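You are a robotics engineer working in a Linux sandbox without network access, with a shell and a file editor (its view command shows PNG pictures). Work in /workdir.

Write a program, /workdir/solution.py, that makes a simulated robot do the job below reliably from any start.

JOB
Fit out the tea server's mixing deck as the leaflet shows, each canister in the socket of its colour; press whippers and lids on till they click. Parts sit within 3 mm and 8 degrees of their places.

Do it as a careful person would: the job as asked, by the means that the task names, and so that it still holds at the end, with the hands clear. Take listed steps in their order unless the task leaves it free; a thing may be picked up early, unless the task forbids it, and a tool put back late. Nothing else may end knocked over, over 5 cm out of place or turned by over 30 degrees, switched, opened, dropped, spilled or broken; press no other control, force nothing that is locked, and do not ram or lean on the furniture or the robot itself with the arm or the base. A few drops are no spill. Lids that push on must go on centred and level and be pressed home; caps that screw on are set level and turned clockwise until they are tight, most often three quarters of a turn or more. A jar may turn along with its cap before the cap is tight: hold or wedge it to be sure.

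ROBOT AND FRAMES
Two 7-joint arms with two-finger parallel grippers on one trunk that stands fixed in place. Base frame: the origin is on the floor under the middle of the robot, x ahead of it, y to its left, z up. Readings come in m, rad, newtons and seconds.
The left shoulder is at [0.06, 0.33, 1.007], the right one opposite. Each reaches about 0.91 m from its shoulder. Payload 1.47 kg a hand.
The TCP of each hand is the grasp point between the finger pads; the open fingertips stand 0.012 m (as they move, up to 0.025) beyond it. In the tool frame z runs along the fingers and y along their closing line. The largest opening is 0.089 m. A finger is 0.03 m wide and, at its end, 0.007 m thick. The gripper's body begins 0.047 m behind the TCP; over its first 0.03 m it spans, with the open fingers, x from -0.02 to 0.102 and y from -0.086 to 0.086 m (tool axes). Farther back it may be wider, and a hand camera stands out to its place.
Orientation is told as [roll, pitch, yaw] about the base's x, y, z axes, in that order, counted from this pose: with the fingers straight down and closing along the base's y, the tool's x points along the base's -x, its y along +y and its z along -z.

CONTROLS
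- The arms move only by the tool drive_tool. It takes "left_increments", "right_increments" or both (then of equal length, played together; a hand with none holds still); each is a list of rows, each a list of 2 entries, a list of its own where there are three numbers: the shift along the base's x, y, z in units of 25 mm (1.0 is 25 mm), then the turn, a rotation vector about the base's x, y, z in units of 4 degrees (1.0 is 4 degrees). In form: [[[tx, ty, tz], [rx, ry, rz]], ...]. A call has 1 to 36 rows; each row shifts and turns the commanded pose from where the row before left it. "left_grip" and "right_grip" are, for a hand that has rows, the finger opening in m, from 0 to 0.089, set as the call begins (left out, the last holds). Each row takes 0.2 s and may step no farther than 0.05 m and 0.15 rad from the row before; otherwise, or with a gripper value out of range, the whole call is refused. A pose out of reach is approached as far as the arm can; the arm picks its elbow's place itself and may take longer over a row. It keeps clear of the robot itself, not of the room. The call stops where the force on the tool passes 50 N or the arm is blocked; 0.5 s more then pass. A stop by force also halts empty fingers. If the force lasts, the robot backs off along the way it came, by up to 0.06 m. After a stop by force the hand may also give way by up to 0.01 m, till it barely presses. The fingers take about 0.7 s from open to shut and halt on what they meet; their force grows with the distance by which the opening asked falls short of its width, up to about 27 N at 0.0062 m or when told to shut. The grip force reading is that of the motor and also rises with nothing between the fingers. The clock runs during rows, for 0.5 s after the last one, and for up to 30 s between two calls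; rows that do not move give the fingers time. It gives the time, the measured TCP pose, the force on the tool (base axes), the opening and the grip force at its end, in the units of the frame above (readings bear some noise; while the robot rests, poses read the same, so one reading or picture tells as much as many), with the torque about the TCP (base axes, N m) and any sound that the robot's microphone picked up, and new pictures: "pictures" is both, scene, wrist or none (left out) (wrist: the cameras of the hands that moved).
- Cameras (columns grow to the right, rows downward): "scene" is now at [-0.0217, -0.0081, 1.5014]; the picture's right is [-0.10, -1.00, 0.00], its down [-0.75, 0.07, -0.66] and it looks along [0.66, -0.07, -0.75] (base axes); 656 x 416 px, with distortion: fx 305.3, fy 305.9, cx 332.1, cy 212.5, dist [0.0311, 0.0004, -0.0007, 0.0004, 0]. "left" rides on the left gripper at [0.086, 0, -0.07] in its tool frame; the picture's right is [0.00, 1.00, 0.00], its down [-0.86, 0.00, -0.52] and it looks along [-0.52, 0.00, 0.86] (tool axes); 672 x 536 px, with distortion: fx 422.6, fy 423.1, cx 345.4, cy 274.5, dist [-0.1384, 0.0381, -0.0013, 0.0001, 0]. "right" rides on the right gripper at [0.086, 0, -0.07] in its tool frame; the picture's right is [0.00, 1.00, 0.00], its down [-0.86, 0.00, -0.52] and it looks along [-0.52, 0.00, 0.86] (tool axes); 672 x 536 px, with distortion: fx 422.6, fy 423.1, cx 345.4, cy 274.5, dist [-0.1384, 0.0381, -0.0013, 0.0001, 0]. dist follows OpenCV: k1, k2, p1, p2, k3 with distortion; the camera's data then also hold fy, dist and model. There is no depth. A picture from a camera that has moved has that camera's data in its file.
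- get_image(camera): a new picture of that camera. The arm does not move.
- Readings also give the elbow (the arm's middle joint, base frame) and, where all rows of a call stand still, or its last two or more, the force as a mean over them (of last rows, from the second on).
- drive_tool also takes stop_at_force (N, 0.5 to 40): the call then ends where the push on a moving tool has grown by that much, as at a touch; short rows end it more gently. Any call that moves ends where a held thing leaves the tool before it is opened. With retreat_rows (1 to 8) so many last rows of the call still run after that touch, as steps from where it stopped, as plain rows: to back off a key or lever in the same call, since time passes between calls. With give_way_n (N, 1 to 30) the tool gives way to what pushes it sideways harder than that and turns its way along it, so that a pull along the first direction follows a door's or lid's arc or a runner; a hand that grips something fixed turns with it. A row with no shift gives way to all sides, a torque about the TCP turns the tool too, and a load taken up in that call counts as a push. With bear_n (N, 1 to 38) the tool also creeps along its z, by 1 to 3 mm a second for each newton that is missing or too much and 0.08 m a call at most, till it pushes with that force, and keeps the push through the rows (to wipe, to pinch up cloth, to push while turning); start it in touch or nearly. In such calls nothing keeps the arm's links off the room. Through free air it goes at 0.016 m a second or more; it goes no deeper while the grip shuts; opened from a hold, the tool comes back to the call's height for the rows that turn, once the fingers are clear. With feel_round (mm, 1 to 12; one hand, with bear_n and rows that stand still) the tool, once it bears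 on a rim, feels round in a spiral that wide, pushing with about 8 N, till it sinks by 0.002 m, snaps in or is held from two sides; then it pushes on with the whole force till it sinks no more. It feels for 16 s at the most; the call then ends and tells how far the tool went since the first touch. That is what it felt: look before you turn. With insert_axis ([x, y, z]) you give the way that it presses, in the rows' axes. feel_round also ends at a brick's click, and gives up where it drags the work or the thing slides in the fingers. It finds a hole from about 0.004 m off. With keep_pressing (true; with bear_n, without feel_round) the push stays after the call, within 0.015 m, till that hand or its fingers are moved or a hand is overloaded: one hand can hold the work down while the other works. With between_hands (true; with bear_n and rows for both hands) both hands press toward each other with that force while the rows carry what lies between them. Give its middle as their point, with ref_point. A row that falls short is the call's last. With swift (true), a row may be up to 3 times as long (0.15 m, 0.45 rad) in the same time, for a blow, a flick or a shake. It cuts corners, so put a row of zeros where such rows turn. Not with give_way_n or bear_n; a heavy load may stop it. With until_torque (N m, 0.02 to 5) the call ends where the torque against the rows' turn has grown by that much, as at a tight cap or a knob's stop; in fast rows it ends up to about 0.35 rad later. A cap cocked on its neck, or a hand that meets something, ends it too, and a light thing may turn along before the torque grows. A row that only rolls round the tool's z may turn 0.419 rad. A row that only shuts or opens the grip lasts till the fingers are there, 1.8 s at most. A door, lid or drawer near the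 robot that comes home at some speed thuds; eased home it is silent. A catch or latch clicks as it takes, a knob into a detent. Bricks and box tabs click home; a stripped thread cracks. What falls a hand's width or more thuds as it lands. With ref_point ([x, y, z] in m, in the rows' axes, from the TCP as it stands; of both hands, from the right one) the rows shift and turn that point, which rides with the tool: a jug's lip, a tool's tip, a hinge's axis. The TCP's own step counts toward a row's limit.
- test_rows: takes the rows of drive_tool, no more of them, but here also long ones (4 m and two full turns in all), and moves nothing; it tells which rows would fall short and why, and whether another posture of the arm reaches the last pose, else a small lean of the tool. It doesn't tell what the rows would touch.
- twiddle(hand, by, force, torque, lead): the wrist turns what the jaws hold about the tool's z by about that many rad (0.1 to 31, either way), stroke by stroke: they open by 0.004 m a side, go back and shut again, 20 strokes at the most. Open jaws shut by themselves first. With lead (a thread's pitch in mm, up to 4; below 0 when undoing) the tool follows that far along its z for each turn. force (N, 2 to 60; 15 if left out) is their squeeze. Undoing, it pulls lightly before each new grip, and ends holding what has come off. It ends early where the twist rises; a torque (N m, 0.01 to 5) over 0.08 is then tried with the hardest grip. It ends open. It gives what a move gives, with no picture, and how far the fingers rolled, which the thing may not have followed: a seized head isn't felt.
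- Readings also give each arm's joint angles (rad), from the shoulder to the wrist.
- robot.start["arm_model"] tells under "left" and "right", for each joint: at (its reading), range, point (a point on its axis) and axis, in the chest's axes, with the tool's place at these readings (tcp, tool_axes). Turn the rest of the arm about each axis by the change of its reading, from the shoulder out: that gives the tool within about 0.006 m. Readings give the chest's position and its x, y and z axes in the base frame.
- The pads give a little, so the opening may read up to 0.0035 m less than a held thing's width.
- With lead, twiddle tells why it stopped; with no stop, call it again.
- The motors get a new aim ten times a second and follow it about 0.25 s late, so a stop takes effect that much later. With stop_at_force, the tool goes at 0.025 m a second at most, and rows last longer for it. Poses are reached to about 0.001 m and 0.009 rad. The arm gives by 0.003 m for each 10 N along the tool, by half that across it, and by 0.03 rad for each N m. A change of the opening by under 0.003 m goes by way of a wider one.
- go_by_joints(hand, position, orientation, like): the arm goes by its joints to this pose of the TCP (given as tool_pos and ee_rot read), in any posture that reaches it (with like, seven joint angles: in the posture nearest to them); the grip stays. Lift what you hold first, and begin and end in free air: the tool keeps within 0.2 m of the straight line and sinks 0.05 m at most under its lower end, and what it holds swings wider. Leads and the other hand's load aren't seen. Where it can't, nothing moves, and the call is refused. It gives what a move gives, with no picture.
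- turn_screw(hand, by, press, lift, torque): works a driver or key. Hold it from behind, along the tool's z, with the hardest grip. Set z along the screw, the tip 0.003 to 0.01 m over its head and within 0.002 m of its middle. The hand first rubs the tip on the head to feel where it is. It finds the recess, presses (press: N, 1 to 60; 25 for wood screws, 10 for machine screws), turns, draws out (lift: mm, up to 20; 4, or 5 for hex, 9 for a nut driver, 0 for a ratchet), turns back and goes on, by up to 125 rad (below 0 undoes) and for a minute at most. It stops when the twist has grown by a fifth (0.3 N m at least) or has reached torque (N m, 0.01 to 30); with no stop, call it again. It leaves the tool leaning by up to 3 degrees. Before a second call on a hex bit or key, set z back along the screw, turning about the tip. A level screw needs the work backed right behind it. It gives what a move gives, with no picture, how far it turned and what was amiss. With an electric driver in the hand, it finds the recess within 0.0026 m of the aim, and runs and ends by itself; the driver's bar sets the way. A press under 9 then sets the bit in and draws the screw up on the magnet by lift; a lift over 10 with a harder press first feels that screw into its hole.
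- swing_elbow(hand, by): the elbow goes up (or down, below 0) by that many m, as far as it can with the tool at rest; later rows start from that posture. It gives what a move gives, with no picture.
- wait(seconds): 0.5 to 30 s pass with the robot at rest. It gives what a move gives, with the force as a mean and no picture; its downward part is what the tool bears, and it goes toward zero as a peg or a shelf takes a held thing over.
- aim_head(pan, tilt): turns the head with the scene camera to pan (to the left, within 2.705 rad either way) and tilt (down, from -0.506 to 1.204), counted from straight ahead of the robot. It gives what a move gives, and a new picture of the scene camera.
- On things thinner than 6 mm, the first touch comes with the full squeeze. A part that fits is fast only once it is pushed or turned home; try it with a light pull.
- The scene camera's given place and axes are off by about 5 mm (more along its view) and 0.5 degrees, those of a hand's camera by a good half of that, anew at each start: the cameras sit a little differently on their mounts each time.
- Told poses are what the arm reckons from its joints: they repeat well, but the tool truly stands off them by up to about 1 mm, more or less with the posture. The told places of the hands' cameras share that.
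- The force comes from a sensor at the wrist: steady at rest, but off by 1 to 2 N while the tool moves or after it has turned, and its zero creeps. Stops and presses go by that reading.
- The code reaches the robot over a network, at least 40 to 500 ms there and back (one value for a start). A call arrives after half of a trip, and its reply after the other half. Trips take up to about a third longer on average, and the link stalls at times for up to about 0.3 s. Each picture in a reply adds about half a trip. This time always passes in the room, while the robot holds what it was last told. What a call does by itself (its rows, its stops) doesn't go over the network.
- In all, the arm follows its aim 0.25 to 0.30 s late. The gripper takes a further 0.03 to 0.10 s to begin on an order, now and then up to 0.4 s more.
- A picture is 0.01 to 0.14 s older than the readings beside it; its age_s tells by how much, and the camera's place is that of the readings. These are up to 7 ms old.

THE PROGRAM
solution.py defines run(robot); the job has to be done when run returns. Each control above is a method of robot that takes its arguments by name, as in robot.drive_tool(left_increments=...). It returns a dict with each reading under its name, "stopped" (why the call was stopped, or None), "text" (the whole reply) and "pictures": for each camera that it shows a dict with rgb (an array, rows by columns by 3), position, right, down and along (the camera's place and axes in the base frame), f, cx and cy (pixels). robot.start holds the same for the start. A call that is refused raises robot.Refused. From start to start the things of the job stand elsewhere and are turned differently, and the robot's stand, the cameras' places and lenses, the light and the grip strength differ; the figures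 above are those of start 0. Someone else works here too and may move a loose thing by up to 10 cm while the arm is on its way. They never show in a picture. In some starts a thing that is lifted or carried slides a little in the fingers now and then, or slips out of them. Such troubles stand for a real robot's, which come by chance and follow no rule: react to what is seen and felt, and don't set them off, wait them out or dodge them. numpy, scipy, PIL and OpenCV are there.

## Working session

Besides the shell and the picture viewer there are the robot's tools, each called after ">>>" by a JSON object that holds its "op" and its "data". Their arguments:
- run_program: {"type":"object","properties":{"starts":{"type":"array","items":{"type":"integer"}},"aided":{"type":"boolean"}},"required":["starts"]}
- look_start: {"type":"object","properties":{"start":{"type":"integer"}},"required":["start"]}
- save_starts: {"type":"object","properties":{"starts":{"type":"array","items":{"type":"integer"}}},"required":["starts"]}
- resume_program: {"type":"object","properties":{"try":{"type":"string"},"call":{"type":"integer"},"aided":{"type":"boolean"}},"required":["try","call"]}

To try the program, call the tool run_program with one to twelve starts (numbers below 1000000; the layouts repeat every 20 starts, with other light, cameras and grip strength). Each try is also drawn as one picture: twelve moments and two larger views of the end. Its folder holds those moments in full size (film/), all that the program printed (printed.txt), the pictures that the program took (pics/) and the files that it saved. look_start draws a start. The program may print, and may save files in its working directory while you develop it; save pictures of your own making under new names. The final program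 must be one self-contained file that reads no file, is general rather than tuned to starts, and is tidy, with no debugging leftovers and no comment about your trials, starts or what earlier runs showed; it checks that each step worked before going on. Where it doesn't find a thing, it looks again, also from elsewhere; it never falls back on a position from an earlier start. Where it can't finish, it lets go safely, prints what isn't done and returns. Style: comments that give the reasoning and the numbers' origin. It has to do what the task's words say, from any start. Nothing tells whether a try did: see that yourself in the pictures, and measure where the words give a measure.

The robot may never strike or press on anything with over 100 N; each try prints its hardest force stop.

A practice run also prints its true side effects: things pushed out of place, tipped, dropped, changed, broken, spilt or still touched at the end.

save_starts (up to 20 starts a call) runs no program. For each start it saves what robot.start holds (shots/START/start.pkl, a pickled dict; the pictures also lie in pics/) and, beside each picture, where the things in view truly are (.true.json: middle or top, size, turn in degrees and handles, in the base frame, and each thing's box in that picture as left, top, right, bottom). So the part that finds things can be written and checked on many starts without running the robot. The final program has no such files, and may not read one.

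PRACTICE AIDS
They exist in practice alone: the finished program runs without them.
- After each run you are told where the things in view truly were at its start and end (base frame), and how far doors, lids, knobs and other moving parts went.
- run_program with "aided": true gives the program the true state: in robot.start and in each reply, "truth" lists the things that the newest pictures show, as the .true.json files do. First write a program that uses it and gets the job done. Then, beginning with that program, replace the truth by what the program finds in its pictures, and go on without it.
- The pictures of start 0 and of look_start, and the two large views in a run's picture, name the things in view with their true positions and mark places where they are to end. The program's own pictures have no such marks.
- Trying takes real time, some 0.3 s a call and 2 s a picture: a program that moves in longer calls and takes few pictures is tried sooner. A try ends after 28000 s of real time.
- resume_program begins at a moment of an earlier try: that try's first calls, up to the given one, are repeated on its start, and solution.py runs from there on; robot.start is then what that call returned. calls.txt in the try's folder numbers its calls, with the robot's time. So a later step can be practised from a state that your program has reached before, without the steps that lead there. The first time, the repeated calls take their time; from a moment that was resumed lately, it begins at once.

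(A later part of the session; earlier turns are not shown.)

```bash
cd /workdir/dev && cat p7_job.py
```

```text
# ---------------------------------------------------------------- the job

MOST_TROUBLES, MOST_STEPS = 20, 110


class Job:
    def __init__(self, robot):
        self.robot = robot
        self.hands = [Hand(robot, "left"), Hand(robot, "right")]
        self.hand = self.hands[0]       # the one at work; the other waits at home
        self.bench = None
        self.socket_hues = None
        self.is_inspected = True        # no longer so after each step of the leaflet, and after anything may have fallen
        STATE["job"] = self  #DBG

    # ------------------------------------------------------------ moving

    def use(self, hand):
        if hand is not self.hand:
            self.travel(self.hand.home)
            self.hand = hand
        if hand.is_twisted:
            self.travel(hand.home)
            hand.unfold()
            note("unfolded", hand.joints)  #DBG
        return hand

    def above(self, tool, margin):
        """The lowest pose straight over tool at which the hand and what it holds are clear of everything."""
        for up in np.arange(0, 0.25, 2 * MM):
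            if self.bench.is_clear(self.hand.bodies(shift(z=up) @ tool), margin, self.hand.part):
                return shift(z=up) @ tool
        raise Trouble("there is no room above")

    def travel(self, goal, must_arrive=True, **options):
        """Rise as far as needed, go over, and come down to goal."""
        hand = self.hand
        count = int(hand.miss(goal) / 0.012) + 1
        margin = 12 * MM if hand.part else 8 * MM       # a part may sag in the fingers on the way
        for height in min(hand.aim[2, 3], goal[2, 3]) + np.arange(0, 0.3, 4 * MM):
            start, end = (shift(z=max(height - pose[2, 3], 0)) @ pose for pose in (hand.aim, goal))
            if all(self.bench.is_clear(hand.bodies(tool), margin, hand.part) for tool in hand.way(start, end, count)):
                break
        else:
            raise Trouble("there is no free way")
        stops = [pose for pose, low in ((start, hand.aim), (end, goal)) if pose[2, 3] > low[2, 3] + MM]
        (hand.go if must_arrive else hand.move)(*stops, goal, step=0.025 if hand.part else 0.04, **options)

    def lookout(self, x, y, z, yaw, tilt):
        """A tool pose over a point that is given in the board's axes (mm)."""
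        return shift(*apply(self.bench.board, np.array([x, y, z]) * MM)) @ turn(Z, yaw) @ turn(Y, -tilt) @ UPRIGHT

    # ------------------------------------------------------------ looking

    def locate_deck(self):
        """The head shows roughly where the deck is; a hand's camera has to bear that out."""
        for pan in (0, 0.4, -0.4):
            picture = self.robot.aim_head(pan=pan, tilt=0.85)["pictures"]["scene"]
            # The bench is of the usual height, 0.75 m; the close looks then measure it.
            guesses = [turn(Z, np.degrees(pan)) @ shift(0.65, 0, 0.75) @ turn(Z, angle) for angle in span(15, 3)]
            guess = search(View(picture, told_camera(picture)), DECK, guesses, grid(span(220, 4), span(220, 4), [0]))[0]
            self.bench = Bench(guess)
            note("head", self.bench.deck)  #DBG
            self.travel(self.lookout(-45, 20, 200, 0, 30))
            fit = find_deck(self.hand.look(), guess, 28, 2, span(4, 1), span(20, 4))
            note("deck", fit.share, fit.pose)  #DBG
            if fit.share > 0.8:
                self.bench = Bench(levelled(fit.pose, fit.pose[2, 3]))
                return
            self.travel(self.hand.home)
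        raise Trouble("the deck is not to be seen")

    def calibrate_cameras(self):
        """Look at the deck from several sides; that shows how the cameras sit on their mounts, and the sockets' hues."""
        sightings, hues = [], []
        socket_floor = Shape(Solid([-24, -20, -5], [24, 20, 1]))
        for which, mirror in enumerate((-1, 1)):
            self.use(self.hands[which])
            for x, z, yaw, tilt in ((-10, 170, 0, 30), (-15, 150, -45, 20), (-45, 135, 0, 0), (-35, 135, 60, 15), (0, 130, 20, 38)):
                self.travel(self.lookout(x, -20 * mirror, z, mirror * yaw, tilt), gap=MAX_GAP)
                view = self.hand.look()
                fit = find_deck(view, self.bench.deck, 14, 1.5, [0], span(14, 2))
                note("deck", fit.share, fit.pose)  #DBG
                if fit.share > 0.85:
                    sightings.append((which, view.pose, fit.pose))
                    colours = Colours(view, Bench(fit.pose))
                    hues.append([colours.hue(socket_floor, Bench(fit.pose).seat(CANISTER, lane)) for lane in range(len(LANES))])
            if sum(sighting[0] == which for sighting in sightings) < 3:
                self.travel(self.hand.home)
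                raise Trouble("the deck is not to be seen")
        deck, mounts = calibrate(sightings)
        self.bench = Bench(deck)
        for hand, mount in zip(self.hands, mounts):
            hand.mount = mount
        self.socket_hues = np.nanmedian(hues, axis=0)
        note("calibrated", self.bench.deck, *[twist_to(np.eye(4), m) * 1e3 for m in mounts], self.socket_hues)  #DBG

    def survey(self, tool):
        """A picture from that tool pose or near it, taken by the hand that gets there best."""
        hand = self.use(max(self.hands, key=lambda hand: hand.spare_reach(tool) + 0.04 * (hand is self.hand)))
        self.travel(tool, must_arrive=False, gap=MAX_GAP)
        return hand.look()

    def review(self, view, share):
        """Follow the loose parts that the picture shows well; forget those that fit worse than share. Tells if any did."""
        gone = []
        for part in self.bench.parts:
            if part.lane is None and self.bench.stands(part.pose):
                others = self.bench.things(part)
                if judge(view, part.kind.shape, part.pose, others).shown > 0.55:
                    fit = refit(view, part.kind.shape, part.pose, others)
                    if fit.share > 0.85:
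                        part.pose = levelled(fit.pose, part.pose[2, 3])
                    elif fit.share < share:
                        note("gone", part.kind.name, fit.share, fit.shown, part.pose)  #DBG
                        gone.append(part)
        self.bench.parts = [part for part in self.bench.parts if part not in gone]
        return bool(gone)

    def examine(self, point):
        """Look at a place from four sides for missing parts, however they lie."""
        target, views = shift(*point[:2], self.bench.level + 35 * MM), []
        for heading, least_tilt in ((0, 45), (70, 0), (0, 0), (-70, 0)):
            tools = [target @ turn(Z, heading) @ turn(Y, -tilt) @ UPRIGHT @ shift(z=-0.12 / np.cos(np.radians(tilt)))
                     for tilt in range(least_tilt, 50, 5)]
            tools = [tool for tool in tools if max(hand.spare_reach(tool) for hand in self.hands) > 0.015]
            if tools:
                views.append(self.survey(self.above(tools[0], 25 * MM)))
        note("examine", point * 1e3, len(views))  #DBG
        note_truth(self, self.bench.missing_kinds()[0])  #DBG
        for kind in self.bench.missing_kinds() if len(views) > 1 else []:
            while self.bench.missing(kind) and (pose := find_fallen(views, self.bench, kind, point)) is not None:
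                hue = np.nanmedian([Colours(view, self.bench).hue(kind.shape, pose) for view in views])
                self.bench.parts.append(Part(kind, levelled(pose, self.bench.level) if self.bench.stands(pose) else pose, hue))

    def take_stock(self, near=None, closely=False):
        """Look round from above until every part is known; after trouble at the point near first, and from more sides."""
        bench, examined = self.bench, []
        places = [(-75, -250), (-75, 250), (-40, 0), (-130, -150), (-130, 150), (-20, -380), (-20, 380), (-150, -330), (-150, 330)]
        if near is not None:
            x, y, _ = apply(inverse(bench.board), near) / MM
            places = [(min(x - 45, -30), y)] + sorted(places, key=lambda place: np.hypot(place[0] + 45 - x, place[1] - y))
        for place in places:
            view = self.survey(self.lookout(*place, 230, 0, 27))
            self.review(view, 0.52)
            count = len(bench.parts)
            doubts = find_parts(view, bench) + [near]
            if closely:     # from straight above a funnel or a lid looks much the same upside down
                doubts = [part.pose[:3, 3] for part in bench.parts[count:]] + doubts
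                del bench.parts[count:]
            if place is places[-1]:     # a grey part hardly shows on the grey deck
                doubts += [apply(bench.deck, [x * MM, y * MM, 0]) for x in (RING_X, SOCKET_X) for y in LANES]
            for point in doubts if near is not None else []:
                if bench.missing_kinds() and all(np.linalg.norm((point - other)[:2]) > 45 * MM for other in examined):
                    examined.append(point)
                    self.examine(point)
            if not bench.missing_kinds():
                return
        reason = "not to be found: " + ", ".join(kind.name for kind in bench.missing_kinds())
        raise Trouble(reason) if near is None else Stuck(reason)

    def resight(self, view, part):
        """Correct the pose of a loose part from a close picture."""
        fit = refit(view, part.kind.shape, part.pose, self.bench.things(part))
        note("resight", fit.share, fit.shown, twist_to(part.pose, fit.pose)[[0, 1, 2, 5]] * 1e3)  #DBG
        stands = self.bench.stands(part.pose)
        if fit.share > 0.72:
            part.pose = levelled(fit.pose, part.pose[2, 3]) if stands else fit.pose
        elif stands or (fit.share < 0.5 and fit.shown > 0.3):
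            self.bench.parts.remove(part)
            raise Trouble(f"the {part.kind.name} is no longer where it was")

    def sight_hold(self, view):
        """Measure anew how the part sits in the fingers."""
        hand, part = self.hand, self.hand.part
        fit, has_slid = fit_held(view, part.kind.shape, hand.pose, hand.hold, hand.gap)
        note("hold", fit.share, fit.shown, twist_to(hand.hold, inverse(hand.pose) @ fit.pose) * 1e3)  #DBG
        if fit.share < 0.6:
            raise Trouble(f"it is not clear how the {part.kind.name} sits in the fingers")
        part.pose, hand.hold = fit.pose, inverse(hand.pose) @ fit.pose
        if has_slid:
            raise Trouble(f"the {part.kind.name} has slid in the fingers")

    def sight_seat(self, view, kind, lane):
        """The place for a part, by what it goes onto as this picture shows it."""
        carrier = kind.carrier and self.bench.fitted(kind.carrier, lane)
        shape, pose = (carrier.kind.shape, carrier.pose) if carrier else (DECK, self.bench.deck)
        others, seat = [thing for thing in self.bench.things() if thing[1] is not pose], self.bench.seat(kind, lane)
        fit = refit(view, shape, pose, others, reach=5)
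        note("seat", fit.share, fit.shown, twist_to(pose, fit.pose)[[0, 1, 2, 5]] * 1e3)  #DBG
        if fit.share < 0.65:
            raise Trouble(f"the place for the {kind.name} is not to be seen")
        if carrier:
            carrier.pose = levelled(fit.pose, pose[2, 3])
        else:
            self.bench.move_deck(levelled(fit.pose, pose[2, 3]))
        # Near the place the fit is at its best, so it counts there, with the lean that it shows taken out.
        seat = fit.pose @ inverse(pose) @ seat
        return levelled(seat, (seat[2, 3] + self.bench.seat(kind, lane)[2, 3]) / 2)

    def check_seat(self, view, part, lane):
        """A part counts as fitted once a picture shows it in its place with the fingers off it, or it has clicked there."""
        seat = nearest_equivalent(part.kind, self.bench.seat(part.kind, lane), part.pose)
        fit = refit(view, part.kind.shape, seat, self.bench.things(part), reach=2.2)
        note("check", fit.share, fit.shown, twist_to(seat, fit.pose) * 1e3)  #DBG
        if fit.share < 0.6 and not part.kind.clicks:
            self.bench.parts.remove(part)
            raise Trouble(f"the {part.kind.name} is not in its place")
        part.pose, part.lane = levelled(fit.pose, seat[2, 3]), lane

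    def inspect(self):
        """From straight above spouts and chutes show too. What is amiss, and can still be taken off, is done again."""
        bench, amiss = self.bench, []
        view = self.survey(self.lookout(-125, 0, 215, 0, 30))
        deck = follow_deck(view, bench)
        note("inspect deck", deck.share, deck.shown, twist_to(bench.deck, deck.pose) * 1e3)  #DBG
        if deck.share < 0.65:
            raise Trouble("the deck is not to be seen")
        bench.move_deck(levelled(deck.pose, bench.level))
        self.is_inspected = True
        for part in bench.parts:
            if part.lane is not None and not bench.is_pinned(part):
                shape, others = part.kind.shape, bench.things(part)
                seat = bench.seat(part.kind, part.lane)
                starts = search(view, shape, [seat @ turn(Z, angle) for angle in span(14 if part.kind is BOWL else 0, 2)],
                                grid(span(2.5, 0.5), span(2.5, 0.5), [0]), others, most=400)
                fit = best_fit(view, shape, starts[:3] + [part.pose], RESTING, others, reaches=(3, 2, 2))
                turned = wrapped(yaw_of(fit.pose) - yaw_of(bench.deck)) if part.kind.period else 0
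                note("inspect", part.kind.name, part.lane, fit.share, fit.shown, turned, twist_to(part.pose, fit.pose)[:3] * 1e3)  #DBG
                if fit.shown > 0.25 and fit.share < 0.5:
                    amiss.append(part)
                elif fit.share > 0.7:
                    part.pose = levelled(fit.pose, seat[2, 3])
                    part.lane = part.lane if abs(turned) < MOST_TURN else None
        bench.parts = [part for part in bench.parts if part not in amiss]
        if amiss:
            raise Trouble("a part is not in its place")

    # ------------------------------------------------------------ handling

    def pick(self, leg):
        hand, part = self.use(leg.hand), leg.part
        tool = part.pose @ leg.grip
        hand.tried += [tool, leg.goal @ leg.grip]
        out, fingers = way_out(tool), gripper_shape(round(leg.width / MM), with_body=False)
        depth = (apply(part.pose, part.kind.shape.skeleton) @ out).max() - (apply(tool, fingers.skeleton) @ out).min()
        self.travel(self.above(shift(*(depth + 22 * MM) * out) @ tool, 9 * MM), gap=leg.gap)
        view = hand.look()
        self.resight(view, part)
        if self.review(view, 0.4):
            raise Trouble("something has been moved")
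        tool = part.pose @ leg.grip
        hand.go(shift(*(depth + 15 * MM) * out) @ tool, tool, step=0.005, stop_at_force=5)
        self.resight(hand.look(), part)
        # Asking for 8 mm less than the width gives the full squeeze, yet shows when the part slips out.
        hand.set_gap(leg.width - 8 * MM)
        note("grip", hand.gap * 1e3, hand.force)  #DBG
        if abs(hand.gap - leg.width) > 3.5 * MM:
            hand.set_gap(leg.gap)
            raise Trouble(f"the fingers did not close on the {part.kind.name}")
        hand.part, hand.hold, hand.held_gap = part, inverse(hand.pose) @ part.pose, hand.gap
        hand.hold[1, 3] = inverse(leg.grip)[1, 3]       # the fingers centre it

    def let_go(self):
        hand = self.hand
        part, hand.part = hand.part, None
        hand.set_gap(hand.gap + 2 * PLACE_ROOM)
        hand.move(self.above(hand.aim, 14 * MM), step=0.02)
        return part

    def tool_for(self, goal):
        """The tool pose that puts the held part at goal, or None if the hand can't take it."""
        hand = self.hand
        tool = goal @ inverse(hand.hold)
        fits = np.isfinite(strain(hand, tool)) and can_release(self.bench, hand.part, goal, tool, hand.gap, -1 * MM)
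        return tool if fits else None

    def line_up(self, lane, goal):
        """Hover over the part's place, with part and place measured in one picture. Gives the tool pose that seats it."""
        hand, kind = self.hand, self.hand.part.kind
        tool, back = goal @ inverse(hand.hold), shift(*-kind.stand_off * MM * self.bench.deck[:3, 0])
        for _ in range(4):
            self.travel(self.above(back @ self.above(tool, 13 * MM), 13 * MM))
            view = hand.look()
            self.sight_hold(view)
            tool = self.tool_for(nearest_equivalent(kind, self.sight_seat(view, kind, lane), hand.part.pose))
            if tool is None:
                break
            if hand.miss(shift(z=hand.pose[2, 3] - tool[2, 3]) @ back @ tool) < 4 * MM:
                return tool
        raise Trouble(f"the {kind.name} has slid too far in the fingers")

    def push_home(self, tool):
        """Go straight down until the part is home; tells whether it is."""
        hand, kind = self.hand, self.hand.part.kind
        hand.sounds.clear()
        over = shift(z=hand.aim[2, 3] - tool[2, 3]) @ tool
        if not hand.move(over, shift(z=(kind.lead + 3) * MM) @ tool, step=0.005, stop_at_force=4):
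            return False
        for force in (6, 12, 19, 27) if kind.clicks else (6, 9):
            # The arm gives 0.3 mm for each newton, so the aim lies that much below the place.
            hand.move(shift(z=-(1 + 0.3 * force) * MM) @ tool, step=0.002 if force < 10 else 0.001, stop_at_force=force)
            short = hand.pose[2, 3] - tool[2, 3]
            note("push", force, twist_to(tool, hand.pose)[:3] * 1e3, hand.force, hand.sounds)  #DBG
            if any("snap" in sound for sound in hand.sounds) if kind.clicks else short < 2.8 * MM:
                return True
            if short > (kind.lead - 1.5) * MM:      # it stands on a rim, not in the lead-in
                break
        return False

    def insert(self, lane, goal):
        hand, part = self.hand, self.hand.part
        for _ in range(3):
            tool = self.line_up(lane, goal)
            goal = tool @ hand.hold
            if self.push_home(tool):
                if hand.force[2] > 1:       # ease the push, so that the hand doesn't lurch when it opens
                    hand.move(shift(z=min(hand.pose[2, 3] - hand.aim[2, 3], 8 * MM)) @ hand.aim)
                self.let_go()
                return self.check_seat(hand.look(), part, lane)
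            hand.move(self.above(hand.aim, 13 * MM), step=0.004)
        raise Trouble(f"the {part.kind.name} does not go in")

    def lower(self, tool):
        """Put the held part on the board and let go."""
        self.hand.move(shift(z=self.hand.aim[2, 3] - tool[2, 3]) @ tool, shift(z=-10 * MM) @ tool, step=0.0025, stop_at_force=3)
        return self.let_go()

    def set_down(self, goal):
        self.travel(self.above(goal @ inverse(self.hand.hold), 14 * MM))
        self.sight_hold(self.hand.look())
        tool = self.tool_for(goal)
        if tool is None:
            raise Trouble(f"the {self.hand.part.kind.name} has slid too far in the fingers")
        part = self.lower(tool)
        part.pose = levelled(part.pose, self.bench.level)

    def put_aside(self, goal=None):
        """Set the held part on a free spot, as upright as the hand can get it. How it settles has to be seen anew."""
        hand = self.hand
        if goal is None:
            goal, _ = plan_rest(self.bench, hand, hand.part, hand.hold, hand.gap)
        if goal is None:
            raise Stuck(f"there is no place to put the {hand.part.kind.name} down")
        tool = goal @ inverse(hand.hold)
        note("aside", goal, tool)  #DBG
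        self.travel(self.above(tool, 20 * MM))
        hand.lost = self.lower(tool)

    # ------------------------------------------------------------ the whole

    def recover(self):
        """After any trouble: empty the hand, get clear, and see where everything is."""
        hand = self.hand
        may_have_fallen = bool(hand.part or hand.lost)
        if hand.part:
            self.put_aside()
        if hand.lost in self.bench.parts:
            self.bench.parts.remove(hand.lost)
        hand.lost, near = None, hand.pose[:3, 3]
        self.is_inspected &= not may_have_fallen
        hand.rise(max(self.bench.level + 0.14 - near[2], 0))
        self.take_stock(near, closely=may_have_fallen or len(hand.tried) > 2)
        for kind, lane in self.steps_left():        # what has dropped right into its place may stay there
            for part in self.candidates(kind, lane):
                if not kind.clicks and self.bench.is_seated(part, lane):
                    part.pose, part.lane = levelled(part.pose, self.bench.seat(kind, lane)[2, 3]), lane

    def rescue(self, part):
        """Bring a fallen part nearer to standing on the board."""
        leg = plan_rescue(self.bench, self.hands, part)
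        if leg is None:
            raise Stuck(f"there is no way to take hold of the fallen {part.kind.name}")
        note("== rescue", leg.part.kind.name, leg.hand.side, leg.cost, leg.gap * 1e3, leg.part.pose @ leg.grip, leg.goal @ leg.grip, leg.goal)  #DBG
        self.pick(leg)
        leg.part.lane = None
        self.put_aside(leg.goal)
        self.recover()

    def candidates(self, kind, lane):
        parts = [part for part in self.bench.parts if part.kind is kind]
        if kind is CANISTER:        # in the order of their hues, canisters and sockets pair off
            rank = np.sum(self.socket_hues < self.socket_hues[lane])
            parts = [sorted(parts, key=lambda part: part.hue)[rank]]
        return [part for part in parts if part.lane is None]

    def steps_left(self):
        """Far lanes come first, so that parts are not carried over those already fitted."""
        return [(kind, lane) for kind in LEAFLET_ORDER for lane in ((2, 1, 0) if kind in (CANISTER, LID) else (0, 1, 2))
                if not (self.bench and self.bench.fitted(kind, lane))]

    def do_step(self, kind, lane):
        leg = plan(self.bench, self.hands, self.candidates(kind, lane), self.bench.seat(kind, lane))
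        note("==", kind.name, lane, leg.hand.side, leg.cost, leg.gap * 1e3, leg.part.pose @ leg.grip, leg.goal @ leg.grip)  #DBG
        self.pick(leg)
        stage(self, kind, lane)  #DBG
        if leg.is_last:
            self.insert(lane, leg.goal)
        else:
            self.set_down(leg.goal)

    def advance(self):
        """Do the next thing that needs doing."""
        bench = self.bench
        if bench.strays():
            self.rescue(bench.strays()[0])
        elif not self.is_inspected:
            return self.inspect()
        else:
            kind, lane = self.steps_left()[0]
            canister = bench.fitted(CANISTER, lane)
            if kind is FUNNEL and canister and not bench.is_pinned(canister):
                self.rescue(canister)       # its chute stands over the funnel's place
            else:
                self.do_step(kind, lane)
                self.is_inspected = kind is WHIPPER or any(other is kind for other, _ in self.steps_left())
        for hand in self.hands:
            hand.tried.clear()

    def get_bearings(self):
        self.locate_deck()
        self.calibrate_cameras()
        self.take_stock()

    def work(self):
        for hand in self.hands:
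            hand.unfold()
        step, troubles = self.get_bearings, 0
        for _ in range(MOST_STEPS):
            try:
                step()
                if self.is_inspected and not self.steps_left():
                    return
                step = self.advance
            except Trouble as trouble:
                print("Trouble:", trouble)
                note("TROUBLE", trouble)  #DBG
                step, troubles = self.get_bearings if self.socket_hues is None else self.recover, troubles + 1
                if troubles > MOST_TROUBLES:
                    break
        raise Stuck("too much has gone wrong")

    def withdraw(self):
        """Leave nothing in the fingers, and the hand clear of everything."""
        hand = self.hand
        if hand.part:
            try:
                self.put_aside()
            except (Stuck, Trouble):
                if hand.part:
                    self.lower(shift(z=self.bench.level - hand.part.pose[2, 3]) @ hand.aim)
        hand.rise(max(hand.home[2, 3] - hand.pose[2, 3], 0))
        hand.move(hand.home)


def run(robot):
    robot = Recorder(robot)  #DBG
    job = Job(robot)
    for action in (job.work, job.withdraw):
        try:
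            action()
        except (Stuck, Trouble, robot.Refused) as reason:
            print("Stopped:", reason)
    left = ", ".join(f"{kind.name} {lane + 1}" for kind, lane in job.steps_left())
    print(f"Not done (counted from the left): {left}" if left else "All parts are fitted.")
```

```bash
cd /workdir/dev && cat p9_debug.py build.py ed.py sm.py; cat p3_view.py
```

```text
import pickle, time
LOG = open("log.txt", "w")
CALLS = [0, 0.0]
STATE = dict(job=None, truth={}, n=dict(left=0, right=0, scene=0))
def note(*a):
    out = []
    for v in a:
        if isinstance(v, np.ndarray) and v.shape == (4, 4):
            if v[2, 2] < -0.3 and abs(v[2, 1]) < .3: out.append(f"<{v[0,3]*1e3:.0f} {v[1,3]*1e3:.0f} {v[2,3]*1e3:.0f} h{heading_of(v):.0f} t{180-lean_of(v):.0f}>")
            else: out.append(f"<{v[0,3]*1e3:.1f} {v[1,3]*1e3:.1f} {v[2,3]*1e3:.1f} y{yaw_of(v):.1f} l{lean_of(v):.1f}>")
        elif isinstance(v, np.ndarray): out.append("[" + " ".join(f"{x:.1f}" for x in v.flat) + "]")
        elif isinstance(v, (float, np.floating)): out.append(f"{v:.2f}")
        else: out.append(str(v))
    print(f"{CALLS[0]:3d} {CALLS[1]:4.0f}", *out, file=LOG, flush=True)
STAGING = True
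RNG = np.random.default_rng()
PLAN = {k: int(RNG.integers(3)) for k in LEAFLET_ORDER if RNG.random() < 0.8}
def stage(job, kind, lane):
    if STAGING and PLAN.get(kind) == lane:
        del PLAN[kind]; STATE["armed"] = True
def note_truth(job, kind):
    if STATE.get("aided"):
        T = [t for t in STATE["last"].get("truth") or [] if kind.name in t["name"].split()[-1]]
        note("TRUE", *[f"{t['centre']} y{t['yaw']+90:.0f} t{t['tilt']} z{t['foot_top_z']}" for t in T])
def keep_look(hand, view):
    job = STATE["job"]; b = job.bench
    e = dict(call=CALLS[0], side=hand.side, n=STATE["n"][hand.side] - 1, pic={k: v for k, v in view.picture.items() if k != "rgb"}, cam=view.pose, tool=hand.pose, gap=hand.gap, deck=b.deck, parts=[(p.kind.name, p.pose, p.lane) for p in b.parts], index=b.parts.index(hand.part) if hand.part in b.parts else None, truth=STATE["last"].get("truth"))
    pickle.dump(e, STATE["looks"]); STATE["looks"].flush()
class Recorder:
    def __init__(s, robot):
        s.robot, s.start, s.Refused = robot, robot.start, robot.Refused
        STATE["aided"] = bool(robot.start.get("truth")); STATE["looks"] = open("looks.pkl", "wb")
        s.file = open("replies.pkl", "wb"); s.keep("start", {}, robot.start)
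    def keep(s, name, kw, r):
        STATE["last"] = r
        for c in r.get("pictures", {}): STATE["n"][c] += 1
        r = dict(r); r["pictures"] = {k: {a: b for a, b in p.items() if a != "rgb"} for k, p in r.get("pictures", {}).items()}
        pickle.dump((name, kw, r), s.file); s.file.flush()
    def __getattr__(s, name):
        def call(**kw):
            if name == "drive_tool" and STATE.pop("armed", False):
                hand = STATE["job"].hand; key, grip = hand.side + "_increments", hand.side + "_grip"
                rows = kw[key]; k = int(RNG.integers(min(2, len(rows)), len(rows) + 1)); tip = RNG.random() < 0.15
                extra = [[[0, 0, 0.2], [float(a), float(b), 0]] for a, b in [RNG.uniform([-1.2, -1.9], [1.2, 0])] * 5] if tip else []
                note("STAGED", hand.part.kind.name, k, len(rows), tip)
                call(**{key: rows[:k] + extra})
                call(**{key: (rows[k:k + 2] if not tip else []) + [Hand.STILL] * 2, grip: min(hand.gap + RNG.uniform(0.004, 0.02), MAX_GAP)})
                back = [[[0, 0, 0], [-v for v in row[1]]] for row in extra]
                call(**{key: [[[0, 0, 0.6], [0, 0, 0]]] * 2 + back})
                return call(**{key: [Hand.STILL], grip: hand.held_gap - 0.008})
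            r = getattr(s.robot, name)(**kw); CALLS[0] += 1; CALLS[1] = r.get("time_s", CALLS[1]); s.keep(name, kw, r)
            if r.get("heard") or (r.get("stopped") and "as much as was asked" not in r["stopped"]): note("!!", r.get("heard"), (r.get("stopped") or "")[:160])
            return r
        return call
KINDS = {"mixing bowl": BOWL, "blue funnel": FUNNEL, "yellow whipper": WHIPPER, "canister lid": LID}
def true_part(t):
    k = KINDS.get(t["name"], CANISTER)
    return Part(k, shift(*t["centre"][:2], .75) @ turn(Z, t["yaw"] + 90) @ shift({BOWL: .009, CANISTER: .0255}.get(k, 0)))
import sys,glob,re
final='final' in sys.argv
s=''.join(open(f).read() for f in sorted(glob.glob('/workdir/dev/p[0-8]_*.py')))
if final: s=''.join(l for l in s.splitlines(True) if '#DBG' not in l)
else: s+=open('/workdir/dev/p9_debug.py').read()
open('/workdir/solution.py','w').write(s); compile(s,'solution.py','exec'); print(len(s.splitlines()),'lines')
def sub(f,a,b):
    s=open(f).read(); assert s.count(a)==1,(f,s.count(a),a); open(f,'w').write(s.replace(a,b))
def cut(f,a,b,new):
    "replace from the start of a up to the start of b"
    s=open(f).read(); i=s.index(a); j=s.index(b,i+1) if b else len(s); open(f,'w').write(s[:i]+new+s[j:])
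"""odd lines of the logs of a run number"""
import re,glob,sys
for f in sorted(glob.glob(f'/workdir/runs/{int(sys.argv[1]):03d}_*/log.txt')):
    st=f.split('start')[1].split('/')[0]
    if len(sys.argv)>2 and st not in sys.argv[2:]: continue
    cur=''; print('#',st)
    for l in open(f):
        l=l.rstrip(); w=l.split()
        if len(w)<3: continue
        if w[2]=='==': cur=' '.join(w[3:6])
        odd=False
        m=re.search(r' (hold|check) (\S+) (\S+) \[(.*)\]',l)
        if m:
            v=list(map(float,m[4].split()))
            odd=max(map(abs,v[:3]))>2.2 or max(map(abs,v[3:]))>25 or float(m[2])<.75
        if w[2] in('resight','seat') and float(w[3])<.75: odd=True
        if w[2]=='!!' and 'snap' not in l or w[2] in('TROUBLE','gone','TRUE','STAGED'): odd=True
        if odd: print(' ',cur,'|',l[:150])


# ---------------------------------------------------------------- pictures

EDGE_STRENGTH = 5.0     # tone step per px that stands clear of the cameras' grain


class View:
    """One picture, with the camera's pose (x right, y down, z along) and the things that block its sight."""

    def __init__(self, picture, pose, blockers=()):
        self.picture, self.rgb = picture, picture["rgb"]
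        self.pose, self.eye, self.blockers = pose, pose[:3, 3], list(blockers)
        self.lens = np.array([[picture["f"], 0, picture["cx"]], [0, picture["fy"], picture["cy"]], [0, 0, 1]])
        self.distortion = np.array(picture["dist"], float)
        # The root evens out contrast between lit and shaded parts.
        self.tone = cv2.GaussianBlur(np.sqrt(self.rgb.astype(np.float32) + 4) * 16, (0, 0), 0.7)

    @cached_property
    def coarse(self):
        """The same at half the size, for searching in wider steps."""
        told = self.picture
        small = dict(rgb=cv2.resize(self.rgb, None, fx=0.5, fy=0.5, interpolation=cv2.INTER_AREA), dist=told["dist"],
                     f=told["f"] / 2, fy=told["fy"] / 2, cx=told["cx"] / 2 - 0.25, cy=told["cy"] / 2 - 0.25)
        return View(small, self.pose, self.blockers)

    @cached_property
    def ridges(self):
        """For eight directions across an edge: how near each pixel lies to a clear edge (0 to 1)."""
        gx, gy = (cv2.Sobel(self.tone, cv2.CV_32F, *order, scale=1 / 8) for order in ((1, 0), (0, 1)))
        xx, xy, yy = (gx * gx).sum(2), (gx * gy).sum(2), (gy * gy).sum(2)
        maps = []
        for angle in np.arange(8) * np.pi / 8:
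            c, s = np.float32(np.cos(angle)), np.float32(np.sin(angle))
            square = np.maximum(c * c * xx + 2 * c * s * xy + s * s * yy, 0)
            slope = np.sqrt(square)
            ahead, behind = (cv2.warpAffine(slope, np.float32([[1, 0, k * c], [0, 1, k * s]]), slope.shape[::-1])
                             for k in (1, -1))
            crest = (slope >= ahead) & (slope >= behind) & (square > 0.8 * (xx + yy))
            clear = crest * np.clip(slope / EDGE_STRENGTH - 0.4, 0, 1)
            maps.append(np.minimum(3.0 * cv2.GaussianBlur(clear, (0, 0), 1.3), 1))
        return np.array(maps)

    def project(self, points):
        local = (points - self.eye) @ self.pose[:3, :3]
        depth = np.maximum(local[..., 2], 1e-3)
        x, y = np.clip(local[..., 0] / depth, -1.6, 1.6), np.clip(local[..., 1] / depth, -1.6, 1.6)
        k1, k2, p1, p2, k3 = self.distortion
        r2 = x * x + y * y
        gain = 1 + r2 * (k1 + r2 * (k2 + r2 * k3))
        x, y = x * gain + 2 * p1 * x * y + p2 * (r2 + 2 * x * x), y * gain + p1 * (r2 + 2 * y * y) + 2 * p2 * x * y
        return np.stack([self.lens[0, 0] * x + self.lens[0, 2], self.lens[1, 1] * y + self.lens[1, 2]], -1)

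    def rays(self, pixels):
        flat = cv2.undistortPoints(np.asarray(pixels, float).reshape(-1, 1, 2), self.lens, self.distortion)[:, 0]
        return unit(np.c_[flat, np.ones(len(flat))] @ self.pose[:3, :3].T)

    def on_level(self, pixels, z):
        rays = self.rays(pixels)
        return self.eye + rays * (z - self.eye[2]) / np.minimum(rays[:, 2:], -1e-3)

    def inside(self, pixels, margin=4):
        height, width = self.rgb.shape[:2]
        return ((pixels > margin) & (pixels < np.array([width, height]) - 1 - margin)).all(-1)

    @staticmethod
    def sample(image, pixels):
        """The image, interpolated at pixels of any shape (..., 2)."""
        rows = pixels.reshape(len(pixels), -1, 2).astype(np.float32)
        values = cv2.remap(image, rows[..., 0], rows[..., 1], cv2.INTER_LINEAR, borderMode=cv2.BORDER_REPLICATE)
        return values.reshape(pixels.shape[:-1] + image.shape[2:])

    def in_sight(self, points, others=()):
        """Which points lie in the picture with no blocker and none of the others (shape, pose) before them."""
        free = self.inside(self.project(points))
        for shape, pose in self.blockers + list(others):
            free &= shape.first_hit(pose, self.eye, points - self.eye, 0.4 * MM) > 0.985
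        return free

    def edges_of(self, shape, pose, others=()):
        """The edge samples of a shape that are in sight, in the shape's axes."""
        edges = shape.outline(apply(inverse(pose), self.eye))
        placed = apply(pose, edges.points)
        return edges[self.in_sight(placed, others) & (shape.first_hit(pose, self.eye, placed - self.eye, -0.3 * MM) > 1)]

    def across(self, pose, edges):
        """Pixels of edge samples, and unit vectors across the edge there."""
        pixels = self.project(apply(pose, edges.points))
        along = self.project(apply(pose, edges.points + 1e-4 * edges.along)) - pixels
        return pixels, unit(along[:, ::-1] * [1, -1])

    def on_ridges(self, pose, edges):
        """Pixels of edge samples, and which of the eight directions runs across each."""
        pixels, normals = self.across(pose, edges)
        return pixels, np.round(np.arctan2(normals[:, 1], normals[:, 0]) * 8 / np.pi).astype(int) % 8

    def scale_at(self, points):
        """Pixels per m at these points."""
        return self.lens[0, 0] / np.linalg.norm(points - self.eye, axis=-1)

    def nearest_edge(self, pixels, normals, reach):
        """Offset (px along the normal) and strength of the clearest colour step within reach of each pixel."""
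        steps = np.arange(-np.ceil(reach.max()) - 1, np.ceil(reach.max()) + 1.01, 0.5)
        side = normals[:, ::-1] * [1, -1]
        places = (pixels[:, None, None] + steps[None, :, None, None] * normals[:, None, None]
                  + np.array([-1.5, 0, 1.5])[None, None, :, None] * side[:, None, None])
        profile = self.sample(self.tone, places).mean(2)
        slope = np.linalg.norm(profile[:, 2:] - profile[:, :-2], axis=2)
        before, middle, after = slope[:, :-2], slope[:, 1:-1], slope[:, 2:]
        steps = steps[2:-2]
        out = steps / reach[:, None]
        merit = np.where((middle >= before) & (middle > after) & (np.abs(out) <= 1), middle / (middle + 25), 0)
        best = (merit * np.exp(-0.9 * out ** 2)).argmax(1)
        rows = np.arange(len(best))
        before, middle, after = before[rows, best], middle[rows, best], after[rows, best]
        offset = steps[best] + 0.25 * np.clip((after - before) / np.maximum(2 * middle - before - after, 1e-6), -1, 1)
        return offset, np.where(merit[rows, best] > 0, middle, 0)


@dataclass
class Fit:
    pose: np.ndarray
    share: float    # of the edge samples in sight, how many lie on an edge in the picture
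    shown: float    # of the edge samples that face the camera, how many are in sight
    merit: float    # samples on an edge count for the pose, the others against it, hidden ones not at all


def judge(view, shape, pose, others=()):
    """How well the picture bears out a pose."""
    edges = view.edges_of(shape, pose, others)
    if len(edges) < 12:
        return Fit(pose, 0.0, 0.0, 0.0)
    scale = view.scale_at(apply(pose, edges.points))
    _, strength = view.nearest_edge(*view.across(pose, edges), np.maximum(0.4 * MM * scale, 1.0) + edges.slack * scale)
    share = np.average(np.clip(strength / EDGE_STRENGTH * 2.5 - 0.75, 0, 1), weights=edges.weight)
    return Fit(pose, share, len(edges) / len(shape.outline(apply(inverse(pose), view.eye))), (share - 0.55) * edges.weight.sum())


def pulls(view, shape, pose, others, reach):
    """For each edge sample: how far off the picture's edge lies, how a twist changes that, its weight and its leeway."""
    edges = view.edges_of(shape, pose, others)
    if len(edges) < 12:
        return np.zeros((0, 9))
    pixels, normals = view.across(pose, edges)
    slack = edges.slack * view.scale_at(apply(pose, edges.points))
    offset, strength = view.nearest_edge(pixels, normals, reach + slack)
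    slopes = [((view.project(apply(nudged(pose, step), edges.points)) - pixels) * normals).sum(1) / 1e-5
              for step in np.eye(6) * 1e-5]
    trust = np.clip(strength / EDGE_STRENGTH - 0.6, 0, 1) * edges.weight / (1 + 2 * slack) ** 2
    return np.column_stack([offset, *slopes, trust, 0.3 * reach + slack])


def refine(view, shape, pose, spread, others=(), reaches=(6, 4, 3, 2, 2), axes=np.eye(3), more_views=()):
    """Pull a pose onto the picture's edges. spread tells how far it may be off: three shifts, three turns, along axes."""
    anchor, both = pose, np.kron(np.eye(2), axes)
    stiffness = both @ np.diag(np.asarray(spread, float) ** -2) @ both.T
    for reach in reaches:
        rows = np.vstack([pulls(each, shape, pose, others, reach) for each in (view, *more_views)])
        offset, slopes, trust, leeway = rows[:, 0], rows[:, 1:7], rows[:, 7], rows[:, 8]
        twist = np.zeros(6)
        for _ in range(5):
            # Neighbouring samples err together, so each counts as a reading good to 1 px only.
            weight = trust / (1 + ((offset - slopes @ twist) / leeway) ** 2) ** 2
            twist = np.linalg.solve(slopes.T @ (slopes * weight[:, None]) + stiffness,
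                                    slopes.T @ (weight * offset) + stiffness @ twist_to(pose, anchor))
        pose = nudged(pose, twist)
    return judge(view, shape, pose, others)


def best_fit(view, shape, starts, spread, others=(), **options):
    return max((refine(view, shape, start, spread, others, **options) for start in starts), key=lambda fit: fit.merit)


def span(reach, step):
    """Values from -reach to reach."""
    return np.arange(-int(reach / step), int(reach / step) + 1) * step


def grid(*ranges):
    """Every combination of the given values (mm), as rows in m."""
    return np.stack(np.meshgrid(*ranges), -1).reshape(-1, len(ranges)) * MM


def search(view, shape, poses, shifts, others=(), most=140):
    """The poses, each with the shift that lays most of its edges on the picture's, best first."""
    found = []
    height, width = view.rgb.shape[:2]
    for pose in poses:
        edges = view.edges_of(shape, pose, others)
        if len(edges) < 12:
            continue
        stride = 1 + len(edges) // most
        edges = edges[::stride]
        _, direction = view.on_ridges(pose, edges)
        pixels = np.round(view.project(apply(pose, edges.points) + shifts[:, None])).astype(int)
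        nearness = view.ridges[direction, pixels[..., 1].clip(0, height - 1), pixels[..., 0].clip(0, width - 1)]
        scores = stride * (nearness - 0.35) @ edges.weight       # clutter alone comes to about 0.35
        found.append((scores.max(), shift(*shifts[scores.argmax()]) @ pose))
    return [pose for _, pose in sorted(found, key=lambda entry: -entry[0])]


def told_camera(picture):
    pose = shift(*picture["position"])
    pose[:3, :3] = Rotation.from_matrix(np.c_[picture["right"], picture["down"], picture["along"]]).as_matrix()
    return pose
```

```bash
cd /workdir/dev && cat p4_find.py
```

```text
# ---------------------------------------------------------------- finding things

# How far a resting thing may seem off: the arm's own error, about 1 mm, shows in its height and lean too.
RESTING = (2 * MM, 2 * MM, 1.2 * MM, 0.008, 0.008, 0.03)
NEUTRAL = (-0.1, 0.18)  # the tint of grey, counted from that of the tan board
# Which tints, log(red / green) and log(blue / green) counted from the board's, a part may show.
TINTS = {
    BOWL: lambda red, blue: (blue > 0.07) & (red < -0.03) & (red > -0.22),
    WHIPPER: lambda red, blue: (blue < -0.2) & (red > -0.12) & (red < -0.35 * blue),
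    FUNNEL: lambda red, blue: (blue > 0.3) & (red < -0.22),
    CANISTER: lambda red, blue: ((red < -0.17) & (blue < -0.1)) | ((red > 0.13) & (blue > -0.5)),
    LID: lambda red, blue: (blue > 0.1) & (red < -0.03) & (red > -0.22),
}


class Colours:
    """A picture's tints on a coarse raster. They count from the board's, which takes out the camera's colour cast."""
    STEP = 4

    def __init__(self, view, bench):
        self.view = view
        height, width = view.rgb.shape[:2]
        self.pixels = np.stack(np.meshgrid(np.arange(2, width, self.STEP), np.arange(2, height, self.STEP)), -1)
        self.rays = view.rays(self.pixels)
        logs = np.log(view.sample(cv2.GaussianBlur(view.rgb, (0, 0), 1.2), self.pixels) + 8.0)
        tints = logs[..., [0, 2]] - logs[..., [1]]
        self.unexplained = ~self.covered(view.blockers + bench.things(), 3 * MM)
        points = view.on_level(self.pixels, bench.level).reshape(*self.unexplained.shape, 3)
        bare = bench.is_on_board(points) & self.unexplained
        self.tints = tints - np.median(tints[bare if bare.sum() > 100 else self.unexplained], axis=0)
        self.unexplained &= bench.is_on_board(points, np.array([40, 150]) * MM)      # not floor, not leaflet

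    def depth(self, things, grow):
        hits = [shape.first_hit(pose, self.view.eye, self.rays, grow) for shape, pose in things]
        return np.min(hits, axis=0).reshape(self.pixels.shape[:2])

    def covered(self, things, grow):
        return np.isfinite(self.depth(things, grow))

    def like(self, kind):
        return TINTS[kind](self.tints[..., 0], self.tints[..., 1])

    def promise(self, alike, blur):
        """How much each place looks like a part: of its colour, and with edges that run more than one way."""
        ridges = np.stack([self.view.sample(ridge, self.pixels / 2) for ridge in self.view.coarse.ridges], -1) * self.unexplained[..., None]
        twice = np.arange(8) * np.pi / 4
        layers = np.dstack([alike & self.unexplained, ridges @ np.c_[np.ones(8), np.cos(twice), np.sin(twice)]])
        colour, edges, cosine, sine = np.moveaxis(cv2.GaussianBlur(layers.astype(np.float32), (0, 0), blur), -1, 0)
        return colour * np.minimum((edges - np.hypot(cosine, sine)) * blur / 1.0, 1)

    def hue(self, shape, pose):
        """Hue of a thing in degrees: about -13 for red, -46 for brown, -120 for green. Glare pales but doesn't turn it."""
        tints = self.tints[self.covered([(shape, pose)], -1 * MM)]
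        if not len(tints):
            return np.nan
        red, blue = np.median(tints, axis=0) - NEUTRAL
        return np.degrees(np.arctan2(blue, red))


def find_deck(view, guess, reach, step, angles, heights):
    """The deck, within reach (mm) of a guess, as a hand's camera shows it."""
    poses = [guess @ shift(z=height * MM) @ turn(Z, angle) for angle in angles for height in heights]
    starts = search(view.coarse, DECK, poses, grid(span(reach, step), span(reach, step), [0]))[:4]
    return best_fit(view, DECK, [guess] + starts, [0.01] * 3 + [0.008, 0.008, 0.03])


def refit(view, shape, pose, others, reach=3.5):
    """The fit of a resting thing whose pose is known to a few mm."""
    steps = span(reach, 0.7)
    fit = best_fit(view, shape, [pose] + search(view.coarse, shape, [pose], grid(steps, steps, [0]), others), RESTING, others)
    if fit.share > 0.95:
        return fit
    # Edges run side by side as little as 1 mm apart, and a fit can settle on the wrong ones.
    starts = [shift(*step) @ fit.pose for step in 1.2 * MM * np.array([X, -X, Y, -Y])]
    return max(fit, best_fit(view, shape, starts, RESTING, others, reaches=(3, 2, 2)), key=lambda fit: fit.merit)


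def follow_deck(view, bench):
    """The fit of the deck with its parts on it. It is a loose thing too, and may have been moved by up to 10 cm."""
    def fit_at(pose):
        load = [(part.kind.shape, pose @ inverse(bench.deck) @ part.pose) for part in bench.parts if part.lane is not None]
        return refit(view, DECK, pose, load + bench.things(*(part for part in bench.parts if part.lane is not None))[1:], reach=5)

    fit = fit_at(bench.deck)
    if fit.share > 0.75:
        return fit
    starts = search(view.coarse, DECK, [bench.deck @ turn(Z, angle) for angle in span(40, 1.5)], grid(span(110, 2), span(110, 2), [0]))
    return max([fit] + [fit_at(start) for start in starts[:8]], key=lambda fit: fit.merit)


def levelled(pose, z):
    return shift(*pose[:2, 3], z) @ turn(Z, yaw_of(pose))


def fit_held(view, shape, tool, hold, gap):
    """The fit of a part in the fingers, and whether it has slid. The pads leave it free to sink and to pitch, little else."""
    pose, axes = tool @ hold, tool[:3, :3]
    starts = [pose] + search(view.coarse, shape, [pose], grid(span(3, 0.6), span(1.2, 0.6), [0]) @ axes.T)
    still = best_fit(view, shape, starts, [1 * MM, 1 * MM, 1 * MM, 0.005, 0.005, 0.01], axes=axes, reaches=(5, 4, 3, 2))
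    if still.share > 0.74:
        return still, False
    pad = tool @ shift(z=fingertip(gap) - 8 * MM)
    poses = [pad @ turn(Y, angle) @ inverse(pad) @ pose for angle in span(36, 3)]
    starts = search(view.coarse, shape, poses, grid(span(14, 0.9), span(2, 0.9), 9 + span(9, 1.2)) @ axes.T, most=100)
    slid = best_fit(view, shape, [still.pose] + starts[:8], [2 * MM, 0.5 * MM, 2 * MM, 0.005, 0.05, 0.01], axes=axes)
    note("held", still.share, twist_to(hold, inverse(tool) @ still.pose) * 1e3, slid.share, twist_to(hold, inverse(tool) @ slid.pose) * 1e3)  #DBG
    # Depth is hard to tell from one picture, so a slide is believed only if it fits clearly better.
    if slid.share < still.share + 0.15 or slid.merit < still.merit:
        return still, False
    twist = twist_to(pose, slid.pose)
    return slid, np.linalg.norm(twist[:3]) > 4 * MM or np.linalg.norm(twist[3:]) > np.radians(2)


def find_near(view, kind, middle, level, others):
    """The best fit of a part that stands on a level near middle."""
    place = shift(middle[0], middle[1], level)
    angles = range(0, kind.period or 1, 30 if kind is BOWL else 8)
    rough = search(view.coarse, kind.shape, [place @ turn(Z, angle) for angle in angles],
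                   grid(span(27, 1.5), span(27, 1.5), [0]), others, most=100)
    angles = range(0, 360, 4) if kind is BOWL else span(6 if kind.period else 0, 2)
    starts = [close for pose in rough[:3] for close in search(view, kind.shape, [pose @ turn(Z, angle) for angle in angles],
                                                              grid(span(2.8, 0.7), span(2.8, 0.7), [0]), others, most=300)[:1]]
    return best_fit(view, kind.shape, starts or [place], RESTING, others)


def is_plain(view, kind, fit, others):
    """Whether a fit leaves no doubt about the part's pose; for that a spout or chute has to show too."""
    if kind.period == 360:
        nose = judge(view, kind.shape.nose, fit.pose, others)
        note("nose", nose.share, nose.shown)  #DBG
        if nose.share < 0.62 or nose.shown < 0.25:
            return False
    return fit.share > 0.78 and fit.shown > 0.3


def find_parts(view, bench):
    """Add the missing parts that stand on the board: colour tells where to try, edges decide. Gives the places left in doubt."""
    colours, doubts = Colours(view, bench), []
    for kind in bench.missing_kinds():
        size = kind.widths[0] * MM * view.lens[0, 0] / (view.eye[2] - bench.level) / Colours.STEP
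        untried = colours.like(kind)
        for _ in range(8):
            promise = colours.promise(untried, max(0.4 * size, 3))
            if not bench.missing(kind) or promise.max() < 0.1:
                break
            pixel = colours.pixels.reshape(-1, 2)[promise.argmax()]
            middle = view.on_level(pixel, bench.level + 0.6 * kind.height * MM)[0]
            fit = find_near(view, kind, middle, bench.level, bench.things())
            inside = colours.covered([(kind.shape, fit.pose)], -0.5 * MM)
            note("find", kind.name, promise.max(), middle * 1e3, fit.share, fit.shown, colours.like(kind)[inside].sum() / (inside.sum() + 1), fit.pose)  #DBG
            if (bench.is_on_board(fit.pose[:3, 3]) and is_plain(view, kind, fit, bench.things())
                    and colours.like(kind)[inside].mean() > 0.4):
                bench.parts.append(Part(kind, levelled(fit.pose, bench.level), colours.hue(kind.shape, fit.pose)))
                colours.unexplained &= ~colours.covered([(kind.shape, fit.pose)], 3 * MM)
            else:
                untried &= np.linalg.norm(colours.pixels - pixel, axis=2) > 25 * MM * view.scale_at(middle)
                if promise.max() > 0.2 and (bench.is_on_board(middle, -5 * MM) or kind not in (BOWL, LID)):  # the table is grey too
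                    doubts.append(middle)
    return doubts


def evidence(views, bench, kind, points):
    """By view, edge direction and point in space: how much (-3 to 5) speaks for an edge of a part that is missing."""
    volumes, possible = [], np.ones(len(points), bool)
    for view in views:
        ridges = view.coarse.ridges - 0.3
        known = np.zeros(ridges.shape, np.uint8)
        for shape, pose in bench.things():
            edges = view.edges_of(shape, pose, [thing for thing in bench.things() if thing[1] is not pose])
            pixels, direction = view.coarse.on_ridges(pose, edges)
            for near in (-1, 0, 1):
                known[(direction + near) % 8, pixels[:, 1].round().astype(int), pixels[:, 0].round().astype(int)] = 1
        ridges = np.array([np.where(cv2.dilate(mask, np.ones((5, 5))), np.minimum(ridge, 0), cv2.dilate(ridge, np.ones((3, 3))))
                           for ridge, mask in zip(ridges, known)])
        colours, pixels = Colours(view, bench), view.project(points)
        seen = view.inside(pixels)
        column, row = (pixels * seen[:, None]).astype(int).T
        raster = row // Colours.STEP, column // Colours.STEP
        seen &= np.linalg.norm(points - view.eye, axis=1) < colours.depth(view.blockers + bench.obstacles(), 0)[raster] + 3 * MM
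        possible &= ~seen | cv2.dilate(colours.like(kind).astype(np.uint8), np.ones((5, 5)))[raster].astype(bool)
        volumes.append(np.round(6.7 * ridges).astype(np.int8)[:, row // 2, column // 2] * seen)
    return np.where(possible, volumes, np.int8(-3))


def attitudes(kind):
    """All the ways in which a part can be turned, about 14 degrees apart."""
    for lean in np.linspace(0, 180, 13):
        for azimuth in np.linspace(0, 360, 1 + int(24 * np.sin(np.radians(lean))), endpoint=False):
            for spin in range(0, kind.period or 1, 36 if kind is BOWL else 15):
                yield turn(Z, azimuth) @ turn(Y, lean) @ turn(Z, spin)


def likely_poses(views, bench, kind, middle):
    """For each attitude, the place within 70 mm of middle at which the views agree best on the part's edges; best first."""
    shape, cell, inner = kind.shape, 2.5 * MM, 57
    rim = int(np.linalg.norm(shape.bounds.half) / cell) + 2
    size = inner + 2 * rim
    first = np.r_[middle[:2] - inner // 2 * cell, bench.level - 10 * MM]
    volumes = evidence(views, bench, kind, first + cell * (np.indices((size,) * 3).reshape(3, -1).T - rim))
    found = []
    for attitude in attitudes(kind):
        attitude, scores = attitude @ shift(*-shape.bounds.middle), np.zeros((inner,) * 3, np.float32)
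        pose = shift(*first + inner // 2 * cell) @ attitude
        for view, volume in zip(views, volumes):
            edges = view.edges_of(shape, pose)
            if len(edges) < 12:
                continue
            weight = edges.weight.sum()
            edges = edges[np.searchsorted(np.cumsum(edges.weight), (np.arange(48) + 0.5) / 48 * weight)]
            cells = np.round(apply(attitude, edges.points) / cell).astype(int) + rim
            starts = np.ravel_multi_index((view.on_ridges(pose, edges)[1], *cells.T), (8, size, size, size))
            # A shifted run of the volume holds one sample's evidence for all places at once; a byte takes 24 of them.
            for batch in starts.reshape(2, 24):
                total = np.zeros((inner, size, size), np.int8)
                for start in batch:
                    run = volume.ravel()[start:start + total.size]
                    total.ravel()[:len(run)] += run
                scores += np.float32(weight) * total[:, :inner, :inner]
        place = first + cell * np.array(np.unravel_index(scores.argmax(), scores.shape))
        found.append((scores.max(), shift(*place) @ attitude))
    return [pose for _, pose in sorted(found, key=lambda entry: -entry[0])]


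def fit_fallen(views, bench, shape, start):
    """The fit of a part in several views. It has no merit unless the part rests on something without sinking into it."""
    others = bench.things()
    pose = refine(views[0], shape, start, [5 * MM] * 3 + [0.15] * 3, others, (9, 7, 5, 4, 3, 3), more_views=views[1:]).pose
    # The views disagree by up to 1 mm, so each may shift the pose a little before it judges.
    fits = [refine(view, shape, pose, [0.5 * MM] * 3 + [0.005] * 3, others, (3, 2)) for view in views]
    shown = [fit.shown + 1e-3 for fit in fits]
    rests = are_apart([(shape, pose)], bench.obstacles(), -3 * MM) and not are_apart([(shape, pose)], bench.obstacles(), 3 * MM)
    return Fit(pose, np.average([fit.share for fit in fits], weights=shown), np.mean(shown), rests * sum(fit.merit for fit in fits))


def find_fallen(views, bench, kind, middle):
    """The pose of a part that lies in any way within 70 mm of middle, from several views; or None."""
    fits = [fit_fallen(views, bench, kind.shape, start) for start in likely_poses(views, bench, kind, middle)[:40]]
    for fit in sorted(fits, key=lambda fit: -fit.share)[:2]:     # it may have settled on edges that run beside the right ones
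        fits += [fit_fallen(views, bench, kind.shape, shift(*step) @ fit.pose) for step in 3.5 * MM * np.r_[np.eye(3), -np.eye(3)]]
    best = max(fits, key=lambda fit: fit.merit)
    note("fallen", kind.name, best.share, best.shown, best.merit, best.pose, apply(best.pose, kind.shape.bounds.middle) * 1e3)  #DBG
    return best.pose if best.share > 0.68 and best.merit > 5 else None


def calibrate(sightings):
    """The deck's pose and both cameras' mounts that best explain sightings: (which camera, its pose, the deck's pose)."""
    first = levelled(sightings[0][2], sightings[0][2][2, 3])

    def errors(values):
        deck, mounts = nudged(first, values[:6]), values[6:].reshape(2, 6)
        misses = [twist_to(deck, camera @ nudged(np.eye(4), mounts[which]) @ inverse(camera) @ seen) * [1, 1, 1, 0.3, 0.3, 0.5]
                  for which, camera, seen in sightings]
        # A sighting is good to 0.5 mm; a mount is told to 5 mm and 8 mrad; the bench is level to 2 mrad.
        return np.r_[np.concatenate(misses) / (0.5 * MM), (mounts / np.repeat([5 * MM, 0.008], 3)).ravel(), values[3:5] / 0.002]

    values = least_squares(errors, np.zeros(18), x_scale=1e-3, loss="soft_l1").x
    note("calib rms", np.std(errors(values)[:-14]) * 0.5)  #DBG
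    return nudged(first, values[:6] * [1, 1, 1, 0, 0, 1]), [nudged(np.eye(4), mount) for mount in values[6:].reshape(2, 6)]
```

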